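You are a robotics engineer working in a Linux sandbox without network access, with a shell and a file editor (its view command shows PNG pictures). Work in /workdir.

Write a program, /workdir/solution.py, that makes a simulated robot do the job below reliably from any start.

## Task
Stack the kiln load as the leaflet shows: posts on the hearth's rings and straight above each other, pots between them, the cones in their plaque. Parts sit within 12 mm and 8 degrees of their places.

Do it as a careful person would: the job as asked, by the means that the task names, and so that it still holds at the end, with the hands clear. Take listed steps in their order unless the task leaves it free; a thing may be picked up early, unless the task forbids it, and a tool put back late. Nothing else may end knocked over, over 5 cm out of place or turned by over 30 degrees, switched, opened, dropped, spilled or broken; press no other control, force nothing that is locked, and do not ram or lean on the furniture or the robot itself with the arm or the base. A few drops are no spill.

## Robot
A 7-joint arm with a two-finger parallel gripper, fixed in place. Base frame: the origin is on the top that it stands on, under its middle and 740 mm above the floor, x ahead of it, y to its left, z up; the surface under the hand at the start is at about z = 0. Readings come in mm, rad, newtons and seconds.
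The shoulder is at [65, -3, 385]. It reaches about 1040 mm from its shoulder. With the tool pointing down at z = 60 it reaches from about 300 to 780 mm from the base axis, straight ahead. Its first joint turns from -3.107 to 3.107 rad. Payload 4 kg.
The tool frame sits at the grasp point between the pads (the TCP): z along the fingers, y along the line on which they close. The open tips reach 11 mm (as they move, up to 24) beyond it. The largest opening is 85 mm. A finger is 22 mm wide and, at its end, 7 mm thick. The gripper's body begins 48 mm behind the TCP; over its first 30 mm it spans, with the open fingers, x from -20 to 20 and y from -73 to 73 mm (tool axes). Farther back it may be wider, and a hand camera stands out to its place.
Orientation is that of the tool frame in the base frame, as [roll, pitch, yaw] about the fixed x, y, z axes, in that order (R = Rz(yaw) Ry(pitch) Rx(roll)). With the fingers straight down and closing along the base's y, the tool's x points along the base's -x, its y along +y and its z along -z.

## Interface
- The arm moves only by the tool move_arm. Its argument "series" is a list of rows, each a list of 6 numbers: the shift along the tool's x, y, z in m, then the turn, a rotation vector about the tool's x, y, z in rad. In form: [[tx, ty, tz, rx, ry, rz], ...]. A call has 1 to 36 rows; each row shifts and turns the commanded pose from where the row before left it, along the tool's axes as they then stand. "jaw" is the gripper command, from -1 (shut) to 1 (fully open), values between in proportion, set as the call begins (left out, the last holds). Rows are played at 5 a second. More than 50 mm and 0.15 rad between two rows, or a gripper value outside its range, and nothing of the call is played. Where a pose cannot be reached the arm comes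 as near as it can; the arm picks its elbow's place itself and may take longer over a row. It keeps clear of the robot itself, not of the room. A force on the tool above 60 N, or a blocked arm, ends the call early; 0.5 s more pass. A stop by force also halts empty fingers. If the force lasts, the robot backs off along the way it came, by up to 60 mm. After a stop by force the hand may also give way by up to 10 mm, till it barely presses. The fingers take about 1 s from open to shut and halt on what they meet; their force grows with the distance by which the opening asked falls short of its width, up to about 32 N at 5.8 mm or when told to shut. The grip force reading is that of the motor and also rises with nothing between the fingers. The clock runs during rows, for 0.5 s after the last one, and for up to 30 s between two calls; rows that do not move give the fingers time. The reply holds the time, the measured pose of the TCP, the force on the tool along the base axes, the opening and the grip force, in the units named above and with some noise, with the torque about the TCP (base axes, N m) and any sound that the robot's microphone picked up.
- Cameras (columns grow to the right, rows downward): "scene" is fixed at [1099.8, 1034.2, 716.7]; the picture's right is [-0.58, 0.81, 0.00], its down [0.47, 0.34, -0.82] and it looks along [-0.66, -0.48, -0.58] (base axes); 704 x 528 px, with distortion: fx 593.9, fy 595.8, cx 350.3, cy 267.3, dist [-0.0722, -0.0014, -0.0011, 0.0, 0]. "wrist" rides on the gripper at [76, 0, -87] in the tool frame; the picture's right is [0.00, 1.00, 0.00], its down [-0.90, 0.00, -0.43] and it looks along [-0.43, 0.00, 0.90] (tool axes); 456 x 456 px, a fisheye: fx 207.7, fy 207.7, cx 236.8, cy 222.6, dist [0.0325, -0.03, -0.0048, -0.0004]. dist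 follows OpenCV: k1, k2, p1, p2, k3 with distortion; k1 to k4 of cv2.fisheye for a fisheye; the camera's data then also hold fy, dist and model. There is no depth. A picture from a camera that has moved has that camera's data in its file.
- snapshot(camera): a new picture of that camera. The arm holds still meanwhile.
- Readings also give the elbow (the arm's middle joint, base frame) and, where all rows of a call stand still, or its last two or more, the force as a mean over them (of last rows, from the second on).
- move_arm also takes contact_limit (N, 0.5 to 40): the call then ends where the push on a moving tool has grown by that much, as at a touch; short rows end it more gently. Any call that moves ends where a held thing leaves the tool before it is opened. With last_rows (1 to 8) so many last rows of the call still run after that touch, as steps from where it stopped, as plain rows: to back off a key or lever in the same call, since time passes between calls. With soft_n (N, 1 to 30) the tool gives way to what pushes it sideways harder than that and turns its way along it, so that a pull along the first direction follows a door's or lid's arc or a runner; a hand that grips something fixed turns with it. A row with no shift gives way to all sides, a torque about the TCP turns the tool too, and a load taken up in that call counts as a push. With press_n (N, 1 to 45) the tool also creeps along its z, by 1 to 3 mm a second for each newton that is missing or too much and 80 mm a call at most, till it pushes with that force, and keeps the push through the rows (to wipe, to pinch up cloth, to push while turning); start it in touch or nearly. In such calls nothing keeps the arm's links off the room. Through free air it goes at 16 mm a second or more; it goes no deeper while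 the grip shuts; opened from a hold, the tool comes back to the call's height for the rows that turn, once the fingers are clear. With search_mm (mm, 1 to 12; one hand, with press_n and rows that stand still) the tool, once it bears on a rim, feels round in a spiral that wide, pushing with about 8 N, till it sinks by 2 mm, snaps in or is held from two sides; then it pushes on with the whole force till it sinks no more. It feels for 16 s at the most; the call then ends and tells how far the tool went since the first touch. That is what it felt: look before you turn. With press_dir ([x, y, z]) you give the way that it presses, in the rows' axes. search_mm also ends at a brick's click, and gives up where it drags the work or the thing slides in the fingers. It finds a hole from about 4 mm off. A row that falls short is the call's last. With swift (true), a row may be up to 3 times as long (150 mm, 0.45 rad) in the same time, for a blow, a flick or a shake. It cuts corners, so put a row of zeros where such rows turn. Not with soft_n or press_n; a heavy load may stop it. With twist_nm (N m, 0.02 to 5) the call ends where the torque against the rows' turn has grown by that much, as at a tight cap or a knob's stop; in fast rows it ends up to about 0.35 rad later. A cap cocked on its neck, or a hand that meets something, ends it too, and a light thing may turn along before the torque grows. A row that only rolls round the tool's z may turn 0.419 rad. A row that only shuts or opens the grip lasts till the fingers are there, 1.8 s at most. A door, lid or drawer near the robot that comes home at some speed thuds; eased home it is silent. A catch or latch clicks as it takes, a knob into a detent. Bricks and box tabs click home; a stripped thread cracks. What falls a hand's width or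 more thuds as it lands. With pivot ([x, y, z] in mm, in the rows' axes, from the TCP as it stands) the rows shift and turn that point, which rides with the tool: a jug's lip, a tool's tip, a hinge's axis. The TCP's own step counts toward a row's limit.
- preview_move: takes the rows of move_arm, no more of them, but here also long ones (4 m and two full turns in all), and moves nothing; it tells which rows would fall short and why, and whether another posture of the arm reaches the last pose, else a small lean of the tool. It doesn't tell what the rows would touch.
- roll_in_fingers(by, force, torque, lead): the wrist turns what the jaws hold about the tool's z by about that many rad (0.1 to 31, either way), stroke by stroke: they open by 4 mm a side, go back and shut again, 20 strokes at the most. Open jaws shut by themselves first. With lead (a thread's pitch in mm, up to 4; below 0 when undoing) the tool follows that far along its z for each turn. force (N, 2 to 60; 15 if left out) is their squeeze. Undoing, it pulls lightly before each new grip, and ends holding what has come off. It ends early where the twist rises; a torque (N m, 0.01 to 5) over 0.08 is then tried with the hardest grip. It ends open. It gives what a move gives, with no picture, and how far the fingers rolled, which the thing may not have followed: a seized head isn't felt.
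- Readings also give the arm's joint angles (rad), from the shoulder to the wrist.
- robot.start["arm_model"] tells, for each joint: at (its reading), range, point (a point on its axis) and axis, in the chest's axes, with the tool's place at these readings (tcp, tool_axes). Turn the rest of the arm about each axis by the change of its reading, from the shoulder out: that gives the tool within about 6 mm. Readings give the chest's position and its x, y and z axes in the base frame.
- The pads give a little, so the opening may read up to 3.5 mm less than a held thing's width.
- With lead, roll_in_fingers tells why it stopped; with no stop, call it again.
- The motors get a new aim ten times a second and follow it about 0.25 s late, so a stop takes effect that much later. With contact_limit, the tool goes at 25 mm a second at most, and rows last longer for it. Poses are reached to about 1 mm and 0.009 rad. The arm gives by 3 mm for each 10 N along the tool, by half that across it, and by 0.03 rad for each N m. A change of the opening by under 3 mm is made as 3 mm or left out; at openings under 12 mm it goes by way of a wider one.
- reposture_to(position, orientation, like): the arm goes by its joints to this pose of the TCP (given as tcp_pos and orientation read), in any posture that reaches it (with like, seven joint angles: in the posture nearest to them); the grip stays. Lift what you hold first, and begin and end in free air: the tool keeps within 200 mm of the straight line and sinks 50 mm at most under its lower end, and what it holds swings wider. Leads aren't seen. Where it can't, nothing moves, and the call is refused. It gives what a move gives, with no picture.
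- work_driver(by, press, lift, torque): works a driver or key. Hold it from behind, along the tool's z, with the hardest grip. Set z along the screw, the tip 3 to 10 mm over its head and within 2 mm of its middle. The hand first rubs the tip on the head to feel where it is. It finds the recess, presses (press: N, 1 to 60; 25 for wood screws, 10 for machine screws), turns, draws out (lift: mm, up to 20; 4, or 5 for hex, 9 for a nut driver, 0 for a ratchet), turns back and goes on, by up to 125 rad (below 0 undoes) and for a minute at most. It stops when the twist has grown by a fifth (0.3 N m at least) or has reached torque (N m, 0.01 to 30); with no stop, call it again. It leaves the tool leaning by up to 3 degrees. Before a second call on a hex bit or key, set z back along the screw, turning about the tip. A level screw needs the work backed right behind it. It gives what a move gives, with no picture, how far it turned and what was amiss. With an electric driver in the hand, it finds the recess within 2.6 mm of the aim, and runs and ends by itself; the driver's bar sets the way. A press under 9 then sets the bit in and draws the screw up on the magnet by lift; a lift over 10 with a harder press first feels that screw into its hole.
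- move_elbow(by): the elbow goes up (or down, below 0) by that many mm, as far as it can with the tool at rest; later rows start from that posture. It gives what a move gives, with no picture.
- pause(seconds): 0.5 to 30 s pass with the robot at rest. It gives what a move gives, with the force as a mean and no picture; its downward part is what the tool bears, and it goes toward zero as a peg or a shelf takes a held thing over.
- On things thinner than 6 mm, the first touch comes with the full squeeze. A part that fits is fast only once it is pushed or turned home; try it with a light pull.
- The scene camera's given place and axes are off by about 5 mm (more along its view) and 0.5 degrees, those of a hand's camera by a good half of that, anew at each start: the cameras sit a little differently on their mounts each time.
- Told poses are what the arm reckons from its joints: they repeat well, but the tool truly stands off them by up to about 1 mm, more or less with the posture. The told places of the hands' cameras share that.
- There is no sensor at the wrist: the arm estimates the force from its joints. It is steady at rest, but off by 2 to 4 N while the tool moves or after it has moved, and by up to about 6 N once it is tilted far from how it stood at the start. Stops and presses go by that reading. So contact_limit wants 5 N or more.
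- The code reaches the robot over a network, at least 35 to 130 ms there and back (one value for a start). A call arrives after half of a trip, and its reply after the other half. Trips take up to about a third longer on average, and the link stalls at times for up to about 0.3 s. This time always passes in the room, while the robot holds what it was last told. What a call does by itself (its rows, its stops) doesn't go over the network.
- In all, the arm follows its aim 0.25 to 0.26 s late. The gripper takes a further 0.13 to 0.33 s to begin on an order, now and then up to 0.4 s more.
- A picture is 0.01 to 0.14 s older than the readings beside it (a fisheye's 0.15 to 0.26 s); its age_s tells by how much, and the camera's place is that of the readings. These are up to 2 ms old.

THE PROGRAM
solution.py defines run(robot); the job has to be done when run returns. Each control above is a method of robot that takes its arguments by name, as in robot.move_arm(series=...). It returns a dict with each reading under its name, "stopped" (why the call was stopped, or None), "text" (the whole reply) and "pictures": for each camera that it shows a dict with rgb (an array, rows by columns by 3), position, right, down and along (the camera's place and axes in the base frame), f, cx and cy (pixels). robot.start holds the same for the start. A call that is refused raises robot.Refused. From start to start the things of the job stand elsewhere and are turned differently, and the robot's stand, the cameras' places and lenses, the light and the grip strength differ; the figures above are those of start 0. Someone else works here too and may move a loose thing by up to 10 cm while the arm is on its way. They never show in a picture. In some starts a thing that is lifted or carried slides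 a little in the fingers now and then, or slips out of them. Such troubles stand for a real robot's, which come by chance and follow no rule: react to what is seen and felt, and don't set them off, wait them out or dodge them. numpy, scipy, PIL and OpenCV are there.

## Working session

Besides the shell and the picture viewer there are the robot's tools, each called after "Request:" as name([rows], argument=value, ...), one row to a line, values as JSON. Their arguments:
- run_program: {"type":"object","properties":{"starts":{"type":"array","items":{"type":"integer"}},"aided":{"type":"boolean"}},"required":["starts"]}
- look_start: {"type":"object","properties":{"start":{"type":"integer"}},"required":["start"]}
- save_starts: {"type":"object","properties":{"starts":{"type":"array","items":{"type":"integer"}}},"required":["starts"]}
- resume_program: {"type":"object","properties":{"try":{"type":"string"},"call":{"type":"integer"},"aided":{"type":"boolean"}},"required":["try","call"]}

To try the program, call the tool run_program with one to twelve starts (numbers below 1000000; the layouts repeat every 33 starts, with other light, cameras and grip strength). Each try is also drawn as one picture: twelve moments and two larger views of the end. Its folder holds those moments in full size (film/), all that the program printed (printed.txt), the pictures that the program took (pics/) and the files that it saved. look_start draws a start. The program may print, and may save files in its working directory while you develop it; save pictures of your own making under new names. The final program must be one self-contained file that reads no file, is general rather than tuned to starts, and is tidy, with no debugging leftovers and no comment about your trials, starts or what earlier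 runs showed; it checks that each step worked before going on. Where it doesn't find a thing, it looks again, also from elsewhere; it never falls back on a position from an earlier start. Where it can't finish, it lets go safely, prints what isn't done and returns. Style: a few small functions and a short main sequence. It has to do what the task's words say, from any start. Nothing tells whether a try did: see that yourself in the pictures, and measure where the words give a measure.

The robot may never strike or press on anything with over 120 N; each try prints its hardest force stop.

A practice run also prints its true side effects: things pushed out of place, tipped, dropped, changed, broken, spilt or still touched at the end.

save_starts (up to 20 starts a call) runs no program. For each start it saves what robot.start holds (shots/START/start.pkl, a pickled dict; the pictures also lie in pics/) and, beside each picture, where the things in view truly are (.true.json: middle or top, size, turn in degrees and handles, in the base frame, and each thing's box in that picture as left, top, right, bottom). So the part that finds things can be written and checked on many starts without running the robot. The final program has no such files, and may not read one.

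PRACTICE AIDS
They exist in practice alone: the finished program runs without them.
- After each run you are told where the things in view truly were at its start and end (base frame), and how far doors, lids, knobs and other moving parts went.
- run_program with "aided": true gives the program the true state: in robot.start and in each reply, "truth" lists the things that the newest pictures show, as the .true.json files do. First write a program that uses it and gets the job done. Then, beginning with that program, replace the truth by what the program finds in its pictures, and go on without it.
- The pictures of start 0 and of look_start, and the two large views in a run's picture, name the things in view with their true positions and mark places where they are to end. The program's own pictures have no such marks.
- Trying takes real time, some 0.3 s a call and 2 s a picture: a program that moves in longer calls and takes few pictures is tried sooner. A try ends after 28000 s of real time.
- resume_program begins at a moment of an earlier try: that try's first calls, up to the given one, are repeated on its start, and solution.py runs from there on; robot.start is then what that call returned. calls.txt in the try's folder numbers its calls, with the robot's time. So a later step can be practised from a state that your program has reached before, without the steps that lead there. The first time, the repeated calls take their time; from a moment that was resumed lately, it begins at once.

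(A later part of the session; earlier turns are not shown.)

```bash
cd /workdir && cat src/e_plan.py src/f_job.py
```

```text
# ---------------------------------------------------------------- planning

CARRY_LEVEL = BOARD + VASE.height       # nothing that stands loose on the board is higher
ABOVE = 16.0                            # how high over its place a part is looked at before it is set down
SHELF_SLOPE = shift(x=-70) @ turn("y", -4) @ shift(x=70)    # far side first, which keeps the knuckles off the board
GRIPS = {TALL: [(26, 46, 16)], SHORT: [(26, 28, 14)], CUP: [(48, 34, 14)], DISH: [(49, 22, 13)],
         VASE: [(44, 22, 12), (25, 56, 8)], PLAQUE: [(34, 11, 7)], **dict.fromkeys(CONES, [(17.5, 15, 5.3)])}


@dataclass
class Hold:
    """The tool's pose in a part's frame as the fingers close and once it hangs in them, and the fingers' widths."""
    closing: np.ndarray
    carrying: np.ndarray
    width: float
    opening: float
    release: float


def holds(kind):
    """A shelf is pinched by its rim. The rest is gripped (width, height on the part, finger length beyond that)."""
    if kind is SHELF:
        return [Hold(shift(81, 0, 6) @ aim(180, tilt, roll), shift(84, 0, 4) @ aim(180, 90, roll), 8, 70 - tilt / 2, 34)
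                for tilt, roll in product((90, 62, 55), (90, -90))]
    found = []
    for (width, height, beyond), tilt in product(GRIPS[kind], (0, 15, -15, 30, -30, 45, 60, 75)):
        for heading in (0, 180) if kind in CONES else (0,):
            tool = shift(0, 2.9 * (kind in CONES), height) @ aim(heading, tilt) @ shift(z=beyond - tip_reach(width))
            found.append(Hold(tool, tool, width, width + 16, width + 12))
    return found


def way_out(grasp):
    """The open hand draws back from a part, then rises to where its camera sees it well."""
    near = grasp @ shift(z=-40)
    return [near, shift(z=45) @ near]


def gaps(poses, balls, obstacles):
    """The gap between the balls and each obstacle (first axis) at each of the tool's poses; 99 if it is wide."""
    points = (poses[..., :3, :3] @ balls[:, :3].T + poses[..., :3, 3:]).swapaxes(-1, -2)
    low, high = (pick(points.reshape(-1, 3) + sign * 65, axis=0) for pick, sign in ((np.min, -1), (np.max, 1)))
    found = np.full((len(obstacles), *poses.shape[:-2]), 99.0)
    for i, obstacle in enumerate(obstacles):
        if (obstacle.corners.max(0) > low).all() and (obstacle.corners.min(0) < high).all():
            found[i] = (obstacle.distance(points) - balls[:, 3]).min(-1)
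    return found


def grasp_costs(arm, grasps, opening, obstacles):
    """How awkward each grasp is, for the joints and for what stands round it; infinite if it won't do."""
    ways = np.array([[grasp, grasp @ shift(z=-20), *way_out(grasp), shift(z=25) @ grasp, shift(z=50) @ grasp]
                     for grasp in grasps])
    slack = arm.slack(arm.postures(ways.reshape(-1, 4, 4))).reshape(len(grasps), -1).min(1)
    costs, usable = np.full(len(grasps), np.inf), slack > 0.1
    if usable.any():
        room = gaps(ways[usable], hand_balls(opening), obstacles).min(-1)
        costs[usable] = np.where(room.min(0) > 0.5, (np.maximum(14 - room, 0) ** 2).sum(0), np.inf)
    return costs + 150 * np.maximum(0.6 - slack, 0) + 25 * (1 + grasps[:, 2, 2])


def load_balls(opening, kind=None, carrying=None):
    """The hand and the part that it carries."""
    corners = apply(inv(carrying), kind.rings[:, ::max(1, kind.rings.shape[1] // 16)].reshape(-1, 3)) if kind else []
    return np.array([*hand_balls(opening), *((*corner, 0) for corner in corners)])


def steeper(pose, tilt):
    """The pose with the fingers no more than tilt from straight down."""
    excess = max(0, 180 - lean(pose) - tilt)
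    return turned(pose, spin(unit(np.cross(pose[:3, 2], (0, 0, -1))) * np.radians(excess)))


def clear_over(arm, stops, twists, balls, obstacles):
    """Raises three tool poses till the joints' straight ways between them are free. Gives their postures, or None."""
    shares = np.maximum(1 - np.abs(np.linspace(0, 2, 25)[:, None] - [0, 1, 2]), 0)
    while stops[:, 2, 3].max() < 420:
        postures = arm.postures(stops, twists)
        poses, elbows, wrists = arm.forward(shares @ postures)
        lowest = (poses[:, 2, :3] @ balls[:, :3].T - balls[:, 3]).min(1) + poses[:, 2, 3]
        forearm = np.min([obstacle.distance(np.linspace(elbows, wrists, 7)).min(0) for obstacle in obstacles], axis=0)
        tight = (lowest < CARRY_LEVEL + 15) | (gaps(poses, balls, obstacles).min(0) < 20) | (forearm < 55)
        if not tight.any():
            return postures if arm.slack(postures).min() > 0.08 else None
        stops[:, 2, 3] += 12 * shares[tight].max(0)
    return None


def route(arm, twist, start, goal, balls, obstacles):
    """A way over everything: the pose to rise to from start, and the postures that lead on to above the goal; or None."""
    first, usual = arm.postures(start[None], twist)[0], arm.postures(goal[None])[0]
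    lasts = [last for last in (usual, arm.postures(goal[None], usual[4] + np.pi)[0]) if abs(last[4]) < 2.3]
    for k, (last, tilt) in enumerate(product(sorted(lasts, key=lambda last: norm(last - first)), (90, 45, 0))):
        middle = steeper(arm.forward((first + last)[None] / 2)[0][0], tilt)
        middle[:3, 3] = (start + goal)[:3, 3] / 2
        stops = np.array([start, middle, goal])
        postures = clear_over(arm, stops, np.linspace(first[4], last[4], 3), balls, obstacles)
        if postures is not None:
            if k: say('route', k)  # DEV
            return stops[0], postures
    return None


def lift_off(thing, grasp):
    """Straight up, after drawing the part out from under the robot's stand if it reaches under it."""
    plate, slide = ROBOT_STAND[0], np.zeros(3)
    while plate.distance(thing.corners * [1, 1, 0] + slide + [0, 0, plate.middle[2]]).min() < 10:
        slide[:2] += 5 * unit((thing.middle - plate.middle)[:2])
    return [shift(*slide[:2], rise) @ grasp for rise in (3, 60 if thing.kind is SHELF else 25)]


@dataclass
class Move:
    """A part, how it is held, the tool's pose for taking it, and the pose that the part is to get."""
    thing: Thing
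    hold: Hold
    grasp: np.ndarray
    goal: np.ndarray
    place: Thing


def rehearse(arm, move, scenery):
    """Whether there are ways to the part, and with it to its place."""
    thing, hold, others = move.thing, move.hold, [each for each in scenery if each is not move.thing]
    fetch = route(arm, arm.joints[4], arm.pose, way_out(move.grasp)[-1], load_balls(max(arm.width, hold.opening)), scenery)
    return fetch and route(arm, fetch[1][-1, 4], lift_off(thing, move.grasp)[-1], shift(z=ABOVE) @ move.goal @ hold.carrying,
                           load_balls(hold.width, thing.kind, hold.carrying), others)


def plan_move(arm, things, place, scenery):
    """The least awkward move that brings one of the things to the place, or None."""
    step, slope = (3, SHELF_SLOPE) if place.kind is SHELF else (place.kind.repeat or 15, np.eye(4))
    turns, options = np.array([turn("z", yaw) for yaw in np.arange(0, 360, step)]), []
    goals = place.pose @ turns @ slope
    for hold, thing in product(holds(place.kind), things):
        others = [each for each in scenery if each is not thing]
        grasps, releases = thing.pose @ turns @ hold.closing, goals @ hold.carrying
        first, last = arm.postures(grasps)[:, 6:], arm.postures(releases)[:, 6]
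        costs = 2 * (np.abs(first - arm.joints[6]) + np.abs(last - first))
        costs += grasp_costs(arm, grasps, hold.opening, others)[:, None]
        if np.isfinite(costs).any():
            costs += grasp_costs(arm, releases, hold.release, others)
        options += [(costs[i, j], Move(thing, hold, grasps[i], goals[j], place)) for i, j in np.argwhere(costs < np.inf)]
    options.sort(key=lambda option: option[0])
    ranks = np.unique(np.geomspace(1, len(options), 40).astype(int)) - 1 if options else []
    say('   options', len(options), [round(o[0]) for o in options[:3]])  # DEV
    return next((options[rank][1] for rank in ranks if rehearse(arm, options[rank][1], scenery)), None)


# ---------------------------------------------------------------- keeping track

LOOKOUTS = [[(-230, 0, 100, 0), (-60, 150, 10, 0), (0, -20, 90, 0), (210, 10, 45, 15)],
            [(-300, 100, 60, 0), (-150, -40, 150, 0), (60, 120, 45, 15), (260, -80, 0, 15)]]
CAMERA_FREEDOM = np.array([3, 3, 3, 0.006, 0.006, 0.006])


def fills(thing, place, within=6.0):
    """Whether the thing sits at the place."""
    offset, repeat = inv(place.pose) @ thing.pose, thing.kind.repeat
    twist = abs((bearing(offset[:3, 0]) + repeat / 2) % repeat - repeat / 2) if repeat else 0
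    return thing.kind is place.kind and max(norm(offset[:3, 3]), lean(offset), twist) < within


def refit(thing, views):
    """Brings a thing's pose up to date, if the views show it about where it was."""
    upright = lean(thing.pose) < 5
    guesses = [thing.pose @ turn("z", yaw) for yaw in ((0, -20, 20) if thing.kind in CONES else (0,))]
    seen = best_fit(thing.kind, guesses, views, freedom(thing.kind) if upright else freedom(thing.kind, 2, 0.1))
    say('   refit', thing.kind.name, (seen.pose - thing.pose)[:3, 3], round(np.degrees(norm(rotvec(inv(thing.pose) @ seen.pose))), 1), np.array(match(seen, views)), seen.pose[:3, 3])  # DEV
    if quality(seen, views) > 0.45:
        thing.pose = seen.pose
    return thing.pose is seen.pose


class Bench:
    """The robot at its work, with what it knows of the things round it."""

    def __init__(self, robot):
        self.robot, self.arm, self.camera = robot, Arm(robot), Camera()
        self.fixtures, self.things, self.load, self.hearth = [TABLE, *ROBOT_STAND], [], [], None

    def scenery(self, without=None):
        return self.fixtures + [thing for thing in self.things if thing is not without]

    def look(self):
        picture = self.robot.snapshot(camera="wrist")["pictures"]["wrist"]
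        say('   picture', self.robot.count, 't', self.arm.reading['clock'])  # DEV
        return View(picture, self.camera, self.arm.measured, self.arm.width)

    def travel(self, goal, opening=None, carried=None):
        """Goes over everything to the goal, with the carried thing or with the fingers set to the opening."""
        arm = self.arm
        balls = (load_balls(arm.width, carried.kind, inv(carried.pose) @ arm.pose) if carried
                 else load_balls(max(arm.width, opening or 0)))
        way = route(arm, arm.joints[4], arm.pose, goal, balls, self.scenery(carried))
        if way is None:
            raise Trouble("no free way")
        raised, (first, *postures) = way
        if apart(raised, arm.pose) > 1:
            arm.go(raised)
        for posture in [first] * int(np.abs(first - arm.joints).max() > 0.4) + postures:
            arm.swing(posture)
        arm.go(goal, opening=opening)

    def survey(self, lookouts):
        views = []
        for x, y, heading, tilt in lookouts:
            self.travel(self.hearth.pose @ shift(x, y, 260) @ aim(heading, tilt), opening=85)
            views.append(self.look())
        return views

    def get_bearings(self):
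        """Finds the hearth and the leaflet, learns how the wrist camera sits, and finds the parts."""
        scene = View(self.robot.start["pictures"]["scene"], Camera())
        hearth = self.hearth = find_hearth(scene)
        if hearth is None:
            raise Trouble("the hearth was not found")
        hearth.pose = max((hearth.pose @ turn("z", yaw) for yaw in (0, 120, 240)),
                          key=lambda pose: pose[:3, 1] @ (pose[:3, 3] - self.arm.shoulder))
        self.fixtures.append(fixture(box(800, 250, 265), hearth.pose @ shift(0, -350, -BOARD)))
        views = [View(self.robot.start["pictures"]["wrist"], self.camera, self.arm.measured, self.arm.width)]
        views += self.survey(LOOKOUTS[0])
        adjust([hearth], views, freedom(HEARTH), camera_freedom=CAMERA_FREEDOM, reaches=(12, 10, 8, 6, 4, 3, 2, 2))
        board = apply(hearth.pose, list(product(range(-420, 421, 20), range(-100, 200, 20), [0])))
        tints = [sample(view.tints, view.project(board))[view.shows(view.project(board))] for view in views]
        self.camera.cast = np.median(np.vstack(tints), axis=0) - BOARD_TINT
        self.fixtures[-1:] = [hearth, fixture(box(880, 330, BOARD), hearth.pose @ shift(0, 50, -BOARD)),
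                              find_leaflet(views + [scene], hearth)]
        self.take_stock(views)
        upright = [thing for thing in self.things if lean(thing.pose) < 5]
        adjust([hearth, *upright], views, freedom(HEARTH), camera_freedom=CAMERA_FREEDOM, reaches=(2, 2, 1.5, 1.5))
        self.fixtures += [fixture(box(70, 70, 40), shift(*(shelf.pose - hearth.pose)[:2, 3]) @ hearth.pose)
                          for shelf in self.things if shelf.kind is SHELF]
        self.load = kiln_load(hearth)
        say('hearth', hearth.pose[:3, 3], bearing(hearth.pose[:3, 0]), 'camera', self.camera.offset[:3, 3], rotvec(self.camera.offset) * 1000, self.camera.cast)  # DEV

    def take_stock(self, views):
        """Finds the parts that are not built in."""
        self.things = [thing for thing in self.things if any(fills(thing, place) for place in self.load)]
        corners = apply(self.hearth.pose, list(product((-520, 520), (-220, 260), [0])))[:, :2]
        area = corners.min(0), corners.max(0)
        for kind in PARTS:
            missing = kind.count - sum(thing.kind is kind for thing in self.things)
            level = BOARD + 40 * (kind is SHELF)
            for thing in find_parts(kind, missing, views, [(area, level)], [self.hearth, *self.things]) if missing else []:
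                say('   found', kind.name, thing.middle, round(lean(thing.pose)), round(quality(thing, views), 2))  # DEV
                if lean(thing.pose) < 5:
                    thing.pose[2, 3] = min((0, level), key=lambda rest: abs(rest - thing.pose[2, 3]))
                    refit(thing, views)
                self.things.append(thing)

    def undone(self):
        return [place for place in self.load if not any(fills(thing, place) for thing in self.things)]

    def spare(self, kind):
        return [thing for thing in self.things
                if thing.kind is kind and not any(fills(thing, place) for place in self.load)]


# ---------------------------------------------------------------- the job

def pick_up(bench, move):
    """Looks at the part from close by, grips it and lifts it off."""
    arm, thing, hold = bench.arm, move.thing, move.hold
    bench.travel(way_out(move.grasp)[-1], opening=hold.opening)
    expected = thing.pose
    if not refit(thing, [bench.look()]):
        raise Trouble(f"the {thing.kind.name} is not where it was")
    grasp = thing.pose @ inv(expected) @ move.grasp
    arm.go(*way_out(grasp)[::-1], grasp @ shift(z=-25))
    arm.go(grasp, step=5, contact_limit=10)
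    arm.go(opening=0)
    say('   grip', arm.width, arm.reading['grip_force'], arm.reading['ft_force'], (inv(grasp) @ arm.measured)[:3, 3])  # DEV
    arm.go(*lift_off(thing, grasp), step=15)
    say('   lifted', arm.width, arm.reading['mean force'])  # DEV
    if abs(arm.width - hold.width) > 5:
        raise Trouble(f"the {thing.kind.name} is not in the fingers")
    thing.pose = arm.pose @ inv(hold.carrying)


def set_down(bench, move):
    """Carries the part to its place, sees how it sits in the fingers, and lowers it till it stands."""
    arm, thing, hold = bench.arm, move.thing, move.hold
    bench.travel(shift(z=ABOVE) @ move.goal @ hold.carrying, carried=thing)
    view = bench.look()
    thing.pose = arm.measured @ inv(hold.carrying)
    seen = Thing(thing.kind, thing.pose)
    adjust([seen], [view], np.array([5, 0.5, 5, 0.01, 0.15, 0.01]), frame=arm.measured @ shift(z=12))
    d = inv(arm.measured @ shift(z=12)) @ seen.pose @ inv(thing.pose) @ arm.measured @ shift(z=12); say('   in hand', arm.width, d[:3, 3], np.degrees(rotvec(d)), np.array(match(thing, [view])), np.array(match(seen, [view])))  # DEV
    release = move.goal @ hold.carrying
    arm.go(shift(z=11 if thing.kind in CONES else 4) @ release)
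    stopped = arm.play(through([arm.pose, shift(z=-6) @ release], 1.5), contact_limit=6)
    say('   touch', (arm.measured - release)[:3, 3], arm.reading['ft_force'], stopped)  # DEV
    if thing.kind is SHELF:
        arm.go(release)
    arm.go(opening=hold.release)
    thing.pose = move.place.pose @ turn("z", bearing((inv(move.place.pose) @ move.goal)[:3, 0]))
    near, hover = way_out(arm.pose)
    arm.go(near, near, hover, step=20)
    if not refit(thing, [bench.look()]):
        raise Trouble(f"the {thing.kind.name} is not where it was put")


def run(robot):
    robot = Recorder(robot); np.set_printoptions(precision=2, suppress=True, linewidth=200)  # DEV
    bench = Bench(robot)
    bench.get_bearings()
    for place in bench.load:
        spare = bench.spare(place.kind)
        if place.kind is SHELF:
            spare = [max(spare, key=lambda shelf: norm(shelf.middle))]
        say('STEP', place.kind.name, place.pose[:3, 3])  # DEV
        move = plan_move(bench.arm, spare, place, bench.scenery())
        say('   from', move.thing.pose[:3, 3], 'tilt', round(180 - lean(move.grasp)), round(180 - lean(move.goal @ move.hold.carrying)), 'width', move.hold.width)  # DEV
        pick_up(bench, move)
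        set_down(bench, move)
        if place.kind is PLAQUE:
            for cone in bench.load[-3:]:
                cone.pose = move.thing.pose @ inv(move.goal) @ cone.pose
```

```bash
cd /workdir && cat src/c_see.py; cat src/rec.py src/devsay.py
```

```text
# ---------------------------------------------------------------- seeing

def sample(image, pixels, border=cv2.BORDER_REPLICATE):
    grid = np.atleast_3d(pixels).astype(np.float32) if pixels.ndim == 3 else pixels[None].astype(np.float32)
    values = cv2.remap(image, grid, None, cv2.INTER_LINEAR, borderMode=border)
    return values if pixels.ndim == 3 else values[0]


def edge_directions(image, noise):
    """Cosine and sine of twice the direction across the edges, fading out where there is only noise."""
    gx, gy = (cv2.Sobel(image, cv2.CV_32F, *order, scale=1 / 8) for order in ((1, 0), (0, 1)))
    xx, xy, yy = (gx * gx).sum(2), (gx * gy).sum(2), (gy * gy).sum(2)
    return np.dstack([xx - yy, 2 * xy]) / (xx + yy + noise ** 2)[..., None]


class Camera:
    """What is learnt about a camera: how it sits on its mount, and its colour cast."""

    def __init__(self):
        self.offset, self.cast = np.eye(4), np.zeros(2)


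class View:
    """One picture, with the hand masked out."""

    def __init__(self, picture, camera, tool=None, opening=0.0):
        self.camera, self.fisheye, self.dist = camera, picture["model"] == "fisheye", picture["dist"]
        self.focal, self.centre = np.array([picture["f"], picture["fy"]]), np.array([picture["cx"], picture["cy"]])
        self.told = shift(*picture["position"])
        self.told[:3, :3] = np.transpose([picture["right"], picture["down"], picture["along"]])
        light = np.log(cv2.GaussianBlur(picture["rgb"].astype(np.float32), (0, 0), 0.7) + 8)
        self.tints = cv2.GaussianBlur(light[..., ::2] - light[..., 1:2], (0, 0), 0.5)
        self.image = np.dstack([light.mean(2), 2 * self.tints])
        self.edges = edge_directions(self.image, 0.025)
        rows, columns = np.indices(self.image.shape[:2])
        self.clear = np.ones(rows.shape, np.float32)
        if self.fisheye:
            self.clear[np.hypot(columns - self.centre[0], rows - self.centre[1]) > len(rows) / 2 - 5] = 0
            balls = hand_balls(opening)
            centres = apply(tool, balls[balls[:, 2] > -95, :3])
            sizes = self.focal[0] * balls[balls[:, 2] > -95, 3] / norm(centres - self.pose[:3, 3], axis=1)
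            for pixel, size in zip(self.project(centres), sizes):
                cv2.circle(self.clear, [int(v) for v in pixel], int(size + 6), 0, -1)

    @property
    def pose(self):
        return self.told @ self.camera.offset

    def project(self, points):
        local = apply(inv(self.pose), points)
        k, flat = self.dist, local[..., :2]
        if self.fisheye:
            angle = np.minimum(np.arctan2(norm(flat, axis=-1), local[..., 2]), 1.4)[..., None]
            return unit(flat) * angle * np.polyval([*k[::-1], 1], angle ** 2) * self.focal + self.centre
        flat = np.clip(flat / np.maximum(local[..., 2:], 1), -1, 1)
        square = (flat ** 2).sum(-1, keepdims=True)
        return flat * np.polyval([k[1], k[0], 1], square) * self.focal + self.centre

    def shows(self, pixels):
        return sample(self.clear, pixels, cv2.BORDER_CONSTANT) > 0.99

    def likeness(self, kind, pixels):
        """How well the colour at these pixels suits the kind, from 0 to 1."""
        miss = sample(self.tints, pixels) - self.camera.cast - kind.tint
        along = miss @ unit(np.array(kind.tint))
        spread = 0.08 + 0.4 * norm(kind.tint)
        return np.exp(-0.5 * ((along / spread) ** 2 + ((miss ** 2).sum(-1) - along ** 2) / (0.45 * spread) ** 2))


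def outline(thing, view):
    """Points and tangents along a thing's silhouette, its top's edge and its marks, where the view shows them."""
    rings, eye = thing.kind.rings, apply(inv(thing.pose), view.pose[:3, 3])
    corners = rings.reshape(-1, 3)
    axes = np.linalg.svd([corners.mean(0) - eye])[2]
    rays = (corners - eye) @ axes.T
    hull = cv2.convexHull((rays[:, 1:] / rays[:, :1]).astype(np.float32) * 1000, returnPoints=False).ravel()
    keep = np.abs(hull // rings.shape[1] - np.roll(hull, 1) // rings.shape[1]) <= 1
    loops = [thing.kind.rim, *thing.kind.marks] if eye[2] > thing.kind.height else []
    starts = np.vstack([corners[hull][keep], *loops])
    ways = np.vstack([corners[np.roll(hull, 1)][keep], *(np.roll(loop, 1, 0) for loop in loops)]) - starts
    pixels = view.project(apply(thing.pose, [starts, starts + ways]))
    ends = np.cumsum(norm(pixels[1] - pixels[0], axis=1) + 1e-6)
    count = int(np.clip(ends[-1] / 2, 8, 160))
    index, part = np.divmod(np.interp((np.arange(count) + 0.5) / count * ends[-1], [0, *ends], range(len(ends) + 1)), 1)
    index = index.astype(int)
    points = apply(thing.pose, starts[index] + ways[index] * part[:, None])
    pixels = view.project(points)
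    normals = unit(view.project(points + unit(ways[index]) @ thing.pose[:3, :3].T) - pixels)[:, ::-1] * [1, -1]
    shown = view.shows(pixels)
    return points[shown], pixels[shown], normals[shown], shown.mean()


def edge_misses(thing, view, reach):
    """For each outline point: how many pixels the nearest edge is off, and how that changes with the point."""
    points, pixels, normals, _ = outline(thing, view)
    if len(points) < 4:
        return np.zeros((0, 3)), np.zeros((0, 3)), np.zeros(0)
    steps = np.arange(-reach - 0.75, reach + 0.8, 0.25)
    profile = sample(view.image, pixels[:, None] + normals[:, None] * steps[:, None])
    slope = norm(profile[:, 6:] - profile[:, :-6], axis=2)
    left, mid, right = slope[:, :-2], slope[:, 1:-1], slope[:, 2:]
    peaks = np.sqrt(mid) * (mid >= left) * (mid >= right) * (mid > 0.03) * np.exp(-(steps[4:-4] / reach) ** 2)
    rows, best = np.arange(len(points)), peaks.argmax(1)
    a, b, c = left[rows, best], mid[rows, best], right[rows, best]
    misses = steps[4:-4][best] + 0.125 * (a - c) / np.minimum(a - 2 * b + c, -1e-9)
    slopes = ((view.project(points + np.eye(3)[:, None] * 0.1) - pixels) * normals).sum(2).T / 0.1
    found = peaks.max(1) > 0
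    return points[found], slopes[found], misses[found]


def adjust(things, views, freedom, frame=None, camera_freedom=np.zeros(6), reaches=(6, 5, 4, 3, 2, 2, 1.5)):
    """Fits the things' outlines to the edges in the views.

    freedom tells how far each may shift (mm) and turn (rad) along the axes of the frame, by default
    the base's axes at its middle. With camera_freedom the camera's place on its mount is fitted too."""
    scales = np.r_[camera_freedom, np.tile(freedom, len(things))]
    total = np.zeros(len(scales))
    for reach in reaches:
        frames = [shift(*thing.middle) if frame is None else frame for thing in things]
        matrix, vector = np.eye(len(scales)), -total
        for (i, thing), view in product(enumerate(things, 1), views):
            points, slopes, misses = edge_misses(thing, view, reach)
            rows = np.zeros((len(points), len(scales)))
            for column, about, sign in ((0, view.pose, -1), (6 * i, frames[i - 1], 1)):
                moments = np.cross(points - about[:3, 3], slopes)
                rows[:, column:column + 6] = sign * np.c_[slopes @ about[:3, :3], moments @ about[:3, :3]]
            weighted = (rows * scales).T / (1 + (3 * misses / reach) ** 2)
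            matrix += weighted @ (rows * scales)
            vector += weighted @ misses
        step = np.linalg.solve(matrix, vector)
        total += step
        moves = [shift(*part[:3]) @ spin(part[3:]) for part in (step * scales).reshape(-1, 6)]
        views[0].camera.offset = views[0].camera.offset @ moves[0]
        for thing, about, move in zip(things, frames, moves[1:]):
            thing.pose = about @ move @ inv(about) @ thing.pose


def match(thing, views):
    """How well the views bear a thing out: by its edges, by its colour, and how much of it they show."""
    sums = np.zeros(3)
    for view in views:
        _, pixels, normals, share = outline(thing, view)
        if share > 0.3:
            x, y = normals.T
            edges = (sample(view.edges, pixels) * np.c_[x * x - y * y, 2 * x * y]).sum(1)
            inner = view.project(thing.middle) * 0.4 + pixels * 0.6
            sums += share * np.array([edges.mean(), view.likeness(thing.kind, inner).mean(), 1])
    return (*sums[:2] / max(sums[2], 1e-6), sums[2])


def likely_places(kind, views, area, level, count):
    """Upright poses at which the views, seen from above, show the edge of the kind's top and its colour."""
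    cell = 2.0 if kind.radius < 30 else 4.0
    low, high = np.array(area[0]), np.array(area[1])
    grid = low + np.dstack(np.meshgrid(*(np.arange(0, span, cell) for span in high - low)))
    yaws = np.arange(0, kind.repeat or 1, 400 / kind.radius if kind.radius > 30 else 360)
    scores, weights = 0, 0.3
    for view in views:
        top, body = (view.project(np.dstack([grid, np.full(grid.shape[:2], level + part * kind.height)]))
                     for part in (1, 0.4))
        shown = view.shows(top).astype(np.float32)
        edges = edge_directions(sample(view.image, top), 0.025) * shown[..., None]
        likeness, size = view.likeness(kind, body).astype(np.float32) * view.shows(body), 0.5 * kind.radius / cell
        blobs = cv2.GaussianBlur(likeness, (0, 0), min(size, 5)) - cv2.GaussianBlur(likeness, (0, 0), 2.2 * size)
        rims = [rim_scores(edges, apply(turn("z", yaw), kind.rim)[:, :2] / cell) for yaw in yaws]
        scores = scores + np.array([cv2.dilate(rim + blobs, np.ones((3, 3))) for rim in rims]) * shown
        weights = weights + shown
    best, poses = cv2.GaussianBlur((scores / weights).max(0), (0, 0), 1), []
    for _ in range(count):
        row, column = np.unravel_index(best.argmax(), best.shape)
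        poses.append(shift(*grid[row, column], level) @ turn("z", yaws[scores[:, row, column].argmax()]))
        cv2.circle(best, (int(column), int(row)), int(max(kind.radius / 2, 20) / cell), -1, -1)
    return poses


def rim_scores(edges, polygon):
    """At each cell, how well the edge directions round it follow the polygon."""
    half = int(np.abs(polygon).max()) + 2
    template = np.zeros((2 * half + 1, 2 * half + 1, 2), np.float32)
    for a, b in zip(polygon, np.roll(polygon, 1, 0)):
        angle = 2 * np.radians(bearing(b - a) + 90)
        cv2.line(template, *(np.round([a, b]).astype(int) + half).tolist(), (np.cos(angle), np.sin(angle)))
    template /= max(norm(template, axis=2).sum(), 30)
    return sum(cv2.filter2D(edges[..., i], -1, template[..., i], borderType=cv2.BORDER_CONSTANT) for i in (0, 1))


def freedom(kind, rise=0.0, tilt=0.0):
    """How far a standing thing may shift and turn in a fit."""
    return np.array([20, 20, rise, tilt, tilt, 0.4 if kind.repeat or tilt else 0])


def quality(thing, views):
    edges, colour, shown = match(thing, views)
    return edges * min(1.0, colour / 0.4) * min(1.0, shown / 0.5)


def best_fit(kind, poses, views, free):
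    things = [Thing(kind, pose) for pose in poses]
    for thing in things:
        adjust([thing], views, free, reaches=(5, 4, 3, 2, 1.5))
    return max(things, key=lambda thing: quality(thing, views))


def fit_part(kind, pose, views):
    """The part near this upright pose: standing if the views bear that out, else leaning or lying."""
    standing = [pose @ turn("z", yaw) for yaw in range(0, 120 if kind.repeat == 120 else 1, 30)]
    thing = best_fit(kind, standing, views, freedom(kind, rise=6))
    edges, colour, _ = match(thing, views)
    if edges > 0.7 or colour < 0.35 or not kind.tilts:
        return thing
    turns = [turn("z", yaw) @ turn("x", tilt) @ shift(z=-kind.height / 2)
             for tilt in kind.tilts for yaw in range(0, 360, 45)]
    fallen = [shift(*thing.middle[:2], pose[2, 3] - apply(each, kind.rings)[..., 2].min()) @ each for each in turns]
    other = best_fit(kind, fallen, views, freedom(kind, rise=6, tilt=0.2))
    return other if lean(other.pose) > 12 and quality(other, views) > quality(thing, views) + 0.08 else thing


def find_parts(kind, count, views, areas, known):
    """Up to count parts of a kind in the (area, level)s, other than the things already known."""
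    def is_new(thing):
        return all(other.distance(thing.middle) > 3 for other in known + found)

    found, candidates = [], []
    for area, level in areas:
        for pose in likely_places(kind, views, area, level, count + 6):
            guess = Thing(kind, pose)
            if is_new(guess) and match(guess, views)[1] > 0.2:
                candidates.append(fit_part(kind, pose, views))
            if sum(quality(thing, views) > 0.62 for thing in candidates) >= count + (kind.count > 1):
                break
    for thing in sorted(candidates, key=lambda thing: -quality(thing, views)):
        if len(found) < count and quality(thing, views) > 0.45 and is_new(thing):
            found.append(thing)
    return found


def find_hearth(view):
    places = likely_places(HEARTH, [view], [(-300, -900), (1000, 900)], BOARD, 3)
    hearth = best_fit(HEARTH, [pose @ turn("z", yaw) for pose in places for yaw in (0, 60)], [view], freedom(HEARTH))
    return hearth if match(hearth, [view])[0] > 0.55 else None


def find_leaflet(views, hearth):
    """The white sheet that leans behind the board, by its being bluer than the table round it."""
    rim = np.array([(x, 0, 0) for x in range(-200, 201, 20)] + [(x, 0, z) for x in (-210, 210) for z in range(10, 290, 14)])
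    inward = np.array([(-np.sign(x), 0, 0) if z else (0, 0, 1) for x, _, z in rim]) * 10
    stands = np.array([hearth.pose @ turn("z", yaw) @ turn("x", 30) for yaw in range(-36, 37, 4)])
    offsets = np.array([(x, y, -BOARD) for x in range(-450, 451, 15) for y in range(-330, -100, 10)])
    offsets = offsets @ hearth.pose[:3, :3].T
    scores = 0
    for view in views:
        inner, outer = (view.project((offsets[None, :, None] + np.array([apply(stand, points) for stand in stands])[:, None])
                                     .reshape(-1, len(rim), 3)) for points in (rim + inward, rim - inward))
        steps = (sample(view.image, inner) - sample(view.image, outer)) @ [0.5, -0.25, 0.5]
        scores = scores + (np.clip(steps, -0.25, 0.25) * view.shows(inner) * view.shows(outer)).sum(1)
    best = zip(*np.divmod(np.argsort(-scores)[:8], len(offsets)))
    return best_fit(LEAFLET, [shift(*offsets[j]) @ stands[i] for i, j in best], views, np.array([20, 20, 0, 0, 0, 0.2]))



# ---- development recorder
import pickle as _pk, time as _time
_LOG = open('log.txt', 'w')
def say(*a): print(*a, file=_LOG, flush=True)
class Recorder:
    def __init__(s, robot):
        s.robot, s.start, s.Refused, s.file = robot, robot.start, robot.Refused, open('calls.pkl', 'wb')
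        s.count = -1
        s.keep('start', {}, robot.start)
    def keep(s, name, kw, r):
        s.count += 1
        _pk.dump((name, kw, {**r, 'pictures': {c: {k: v for k, v in p.items() if k != 'rgb'} for c, p in r.get('pictures', {}).items()}}), s.file); s.file.flush()
    def __getattr__(s, name):
        def call(**kw):
            r = getattr(s.robot, name)(**kw); s.keep(name, kw, r); return r
        return call

def say(*a): pass
```

```bash
cd /workdir && cat dev.py | head -120; cat tmp/mock.py; ls runs/012_start0; tail -30 runs/012_start0/printed.txt; tail -12 runs/012_start0/calls.txt | cut -c1-300; tail -20 runs/012_start0/log.txt
```

```text
from kiln import *
import lib,json,pickle,time
from lib import save
np.set_printoptions(precision=2,suppress=True,linewidth=200)
ALL=[0]+list(range(2,33))+[34]
def tool_of(pic):
    t=shift(*pic['position']); t[:3,:3]=np.transpose([pic['right'],pic['down'],pic['along']])
    m=shift(76,0,-87); m[:3,:3]=np.transpose([[0,1,0],unit(np.array([-.9,0,-.43])),unit(np.array([-.43,0,.9]))])
    return t@inv(m)
def mkview(pic,cam=None,opening=85):
    v=View(pic,cam or Camera(),tool_of(pic),opening); v.rgb=pic['rgb']; return v
def pv(run,n,cam=None,opening=85): return mkview(lib.loadpic(f'runs/{run}/pics/{n:03d}_wrist.png'),cam,opening)
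def draw(v,things,s=2,mask=True,gamma=1):
    im=cv2.resize(v.rgb,None,fx=s,fy=s,interpolation=cv2.INTER_CUBIC); im=(255*(im/255.)**gamma).astype(np.uint8)
    if mask:
        cs,_=cv2.findContours(cv2.resize((v.clear>.5).astype(np.uint8),None,fx=s,fy=s),cv2.RETR_LIST,cv2.CHAIN_APPROX_NONE); cv2.drawContours(im,cs,-1,(255,0,255))
    for t in things:
        for p in outline(t,v)[1]: cv2.circle(im,[int(round(x)) for x in (p+.5)*s-.5],1 if s>1.5 else 0,(0,255,255),-1)
    return im
def crop(v,things,n=200,pad=1.3,gamma=1):
    px=v.project(apply(things[0].pose,things[0].kind.rings.reshape(-1,3))); m=(px.max(0)+px.min(0))/2; s=n/np.ptp(px,axis=0).max()/pad
    im=cv2.warpAffine(v.rgb,np.array([[s,0,n/2-s*m[0]],[0,s,n/2-s*m[1]]]),(n,n),flags=cv2.INTER_CUBIC); im=(255*(im/255.)**gamma).astype(np.uint8)
    for t in things:
        for p in outline(t,v)[1]: cv2.circle(im,[int(round(x)) for x in (p-m)*s+n/2],0 if n<250 else 1,(0,255,255),-1)
    return im
def sheet(name,ims,cols):
    H=max(i.shape[0] for i in ims);W=max(i.shape[1] for i in ims)
    ims=[cv2.copyMakeBorder(i,0,H-i.shape[0],0,W-i.shape[1],0) for i in ims]
    while len(ims)%cols: ims.append(ims[0]*0)
    save(name,np.vstack([np.hstack(ims[i:i+cols]) for i in range(0,len(ims),cols)]))
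def text(im,t): cv2.putText(im,str(t),(3,13),0,.45,(0,0,0),3); cv2.putText(im,str(t),(3,13),0,.45,(255,255,0),1); return im
import glob,os
def calls(run):
    f=open(f'/workdir/runs/{run}/calls.pkl','rb'); out=[]; files=sorted(glob.glob(f'/workdir/runs/{run}/pics/*.png'),key=lambda p:int(os.path.basename(p).split('_')[0]))
    while 1:
        try: out.append(pickle.load(f))
        except EOFError: break
    for name,kw,r in out:
        for c,p in r['pictures'].items():
            k=next(x for x in files if x.endswith(c+'.png')); files.remove(k); p['rgb']=cv2.imread(k)[:,:,::-1].copy(); p['file']=os.path.basename(k)
    return out
def rpose(r):
    p=shift(*r['tcp_pos']); p[:3,:3]=Rotation.from_euler('xyz',r['orientation']).as_matrix(); return p
def wviews(cs,cam):
    vs=[]
    for n,kw,r0 in cs:
        if 'tcp_pos' in r0: r=r0
        if 'wrist' in r0['pictures']:
            p=r0['pictures']['wrist']; v=View(p,cam,rpose(r),r['gripper_width']); v.rgb=p['rgb']; v.file=p['file']; v.reading=r; vs.append(v)
    return vs
NAMES={'tall kiln post':TALL,'short kiln post':SHORT,'sake cup':CUP,'sauce dish':DISH,'round kiln shelf':SHELF,'bud vase':VASE}
def true_things(s): return [(NAMES[t['name']],np.array(t['centre']),t['tilt']) for t in lib.truth(s)]
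def setup(run,n=5):
    cs=calls(run); cam=Camera(); vs=wviews(cs,cam); v=mkview(cs[0][2]['pictures']['scene']); res=[]
    H=find_hearth(v); H.pose=max((H.pose@turn('z',k) for k in (0,120,240)),key=lambda p:p[:2,1]@(p[:2,3]-[60,0]))
    adjust([H],vs[:n],freedom(HEARTH),camera_freedom=np.array([3,3,3,.006,.006,.006]),reaches=(12,10,8,6,4,3,2,2))
    g=apply(H.pose,[(x,y,0) for x in range(-420,421,20) for y in range(-100,200,20)])
    cam.cast=np.median(np.vstack([sample(v.tints,v.project(g))[v.shows(v.project(g))] for v in vs[:n]]),0)-BOARD_TINT
    return cs,vs,H,v
def wire(im,v,t,s,col=(0,255,255)):
    R=t.kind.rings; L=[np.r_[r,r[:1]] for r in R]+[R[:,i] for i in range(0,R.shape[1],max(1,R.shape[1]//4))]
    for l in L:
        P=np.vstack([np.linspace(a,b,12) for a,b in zip(l,l[1:])]); cv2.polylines(im,[((v.project(apply(t.pose,P))+.5)*s).astype(np.int32)],0,col)
    return im
import sys,warnings; warnings.filterwarnings('ignore')
from dev import *
import kiln
LAY=pickle.load(open('tmp/layouts.pkl','rb'))
class Mock:
    def __init__(s,n): s.start=lib.load(n)
def world(n):
    d=LAY[n]; H=Thing(HEARTH,d['H']); things=[Thing(PARTS[i],p) for i,p in d['things'] if not(PARTS[i] is ORANGE and apply(inv(H.pose),p[:3,3])[1]<0)]
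    if not any(t.kind is ORANGE for t in things): things.append(Thing(ORANGE,H.pose@shift(-275,140,0)))
    fx=[TABLE,*ROBOT_STAND,H,fixture(box(880,330,12),H.pose@shift(0,50,-12)),Thing(LEAFLET,d['L'])]+[fixture(box(70,70,40),t.pose@shift(z=-40)) for t in things if t.kind is SHELF]
    return H,things,fx
def goto(a,goal,balls,obs):
    r=route(a,a.joints[4],a.pose,goal,balls,obs); a.reading={**a.reading,'joint angles':a.postures(goal[None],r[1][-1,4])[0]}; a.pose=goal
    return a.forward(r[1])[0][:,2,3].round(),np.abs(np.diff(r[1],axis=0)).max(1).sum().round(1)
def line_to(a,goal): a.reading={**a.reading,'joint angles':a.postures(goal[None],a.joints[4])[0]}; a.pose=goal
def sim(n,verbose=False):
    H,things,fx=world(n); a=Arm(Mock(n)); done=[]; t0=time.time(); notes=[]
    rk=[]; kiln.say=lambda *x: rk.append(x[1]) if x[0]=='route' else 0
    cnt=[0]; old=kiln.rehearse
    def reh(*x): cnt[0]+=1; return old(*x)
    kiln.rehearse=reh
    goto(a,H.pose@shift(210,10,260)@aim(45,15),load_balls(85),fx+things)
    for place in kiln_load(H):
        cnt[0]=0; rk.clear(); t1=time.time()
        sp=[t for t in things if t.kind is place.kind and t not in done]
        if place.kind is SHELF: sp=[max(sp,key=lambda t:norm(t.pose[:2,3]))]
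        m=plan_move(a,sp,place,fx+things)
        if m is None:
            notes.append(f'FAIL {place.kind.name}'); t=next(t for t in things if t.kind is place.kind and t not in done); t.pose=place.pose; done.append(t); continue
        others=[t for t in fx+things if t is not m.thing]; near,hover=way_out(m.grasp); rel=m.goal@m.hold.carrying
        r1=goto(a,hover,load_balls(max(a.width,m.hold.opening)),fx+things); line_to(a,m.grasp); q1=a.joints; line_to(a,lift_off(m.thing,m.grasp)[-1])
        r2=goto(a,shift(z=ABOVE)@rel,load_balls(m.hold.width,place.kind,m.hold.carrying),others); line_to(a,rel); q2=a.joints; line_to(a,way_out(rel)[-1])
        a.reading['gripper_width']=m.hold.release
        g1=gaps(np.array([m.grasp,near]),hand_balls(m.hold.opening),others).min(); g2=gaps(np.array([rel,way_out(rel)[0]]),hand_balls(m.hold.release),others).min()
        line=f"{place.kind.name} at {m.thing.pose[:2,3].round()} tilt {180-lean(m.grasp):.0f}/{180-lean(rel):.0f} az {(bearing(m.grasp[:3,2])+180-bearing(H.pose[:3,0]))%360:.0f}/{(bearing(rel[:3,2])+180-bearing(H.pose[:3,0]))%360:.0f} gap {g1:.0f}/{g2:.0f} tries {cnt[0]} r{rk[-2:]} {r2[0] if place.kind is SHELF else ''}"
        if verbose: print(line,f'w {m.hold.width} {r1} {r2}',q1,q2,f'{time.time()-t1:.1f}s',flush=True)
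        elif cnt[0]>1 or (min(g1,g2)<5 and place.kind not in CONES+[PLAQUE]) or place.kind is SHELF or 180-lean(rel)>40: notes.append(line)
        m.thing.pose=place.pose if place.kind is SHELF else m.goal; done.append(m.thing)
    kiln.rehearse=old
    print(n,f'{time.time()-t0:.0f}s','; '.join(notes),flush=True)
if __name__=='__main__':
    for n in sys.argv[1:]: sim(int(n),len(sys.argv)==2)
calls.pkl
calls.txt
film
film.png
log.txt
pics
printed.txt
solution.py
                                           like=joints.tolist())
                                           ^^^^^^^^^^^^^^^^^^^^^
  File "solution.py", line 898, in call
    r = getattr(s.robot, name)(**kw); s.keep(name, kw, r); return r
    return self._answer()
           ~~~~~~~~~~~~^^
Refused: it found no way there; nothing moved

During handling of the above exception, another exception occurred:

Traceback (most recent call last):
  File "solution.py", line 878, in run
    set_down(bench, move)
    ~~~~~~~~^^^^^^^^^^^^^
  File "solution.py", line 846, in set_down
    bench.travel(shift(z=ABOVE) @ move.goal @ hold.carrying, carried=thing)
    ~~~~~~~~~~~~^^^^^^^^^^^^^^^^^^^^^^^^^^^^^^^^^^^^^^^^^^^^^^^^^^^^^^^^^^^
  File "solution.py", line 764, in travel
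    arm.swing(posture)
    ~~~~~~~~~^^^^^^^^^
  File "solution.py", line 558, in swing
    raise Trouble(str(refusal))
<run_path>.Trouble: it found no way there; nothing moved
259 413.6 s reposture_to
260 416.5 s reposture_to
261 417.7 s move_arm
262 417.8 s snapshot
263 419.6 s move_arm
264 421.7 s move_arm
265 423.1 s move_arm
266 425.1 s move_arm
267 427.2 s move_arm
268 429.6 s reposture_to
269 431.9 s reposture_to
270 434.3 s reposture_to
   options 1476 [58, 58, 58]
   from [ 81.7  599.22  12.  ] tilt 0 0 width 49
   picture 243 t 386.6
   refit dish [-0.24  1.    0.  ] 0.0 [0.96 0.97 1.  ] [ 81.46 600.23  12.  ]
   grip 48.8 31.6 [1.0, 0.8, -0.4] [ 0.58 -0.08 -0.32]
   lifted 48.8 [1.95, 0.66, -1.02]
   picture 252 t 401.0
   in hand 48.8 [-1.36  0.19  1.51] [-0.14 -1.42 -0.02] [0.96 0.96 0.68] [0.96 0.96 0.68]
   touch [0.64 0.26 0.22] [1.1, 0.7, 0.1] stopped in row 7: the force on the tool changed by as much as was asked; the commanded pose now lies on the row's line, as far along as the tool got
   picture 257 t 407.7
   refit dish [-0.59 -0.43  0.  ] 0.0 [0.96 0.98 1.  ] [493.47 372.8  116.  ]
STEP shelf [448.56 399.49 156.  ]
   options 450 [275, 275, 275]
route 1
   from [ 99.37 379.2   52.  ] tilt 62 86 width 8
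   picture 262 t 417.7
   refit shelf [-0.68  2.21  0.  ] 0.0 [0.87 0.89 0.89] [ 98.7  381.41  52.  ]
   grip 20.8 31.6 [2.1, 0.7, 7.4] [-0.19  3.21 -1.  ]
   lifted 8.1 [0.55, 3.39, 0.8]
route 1
```

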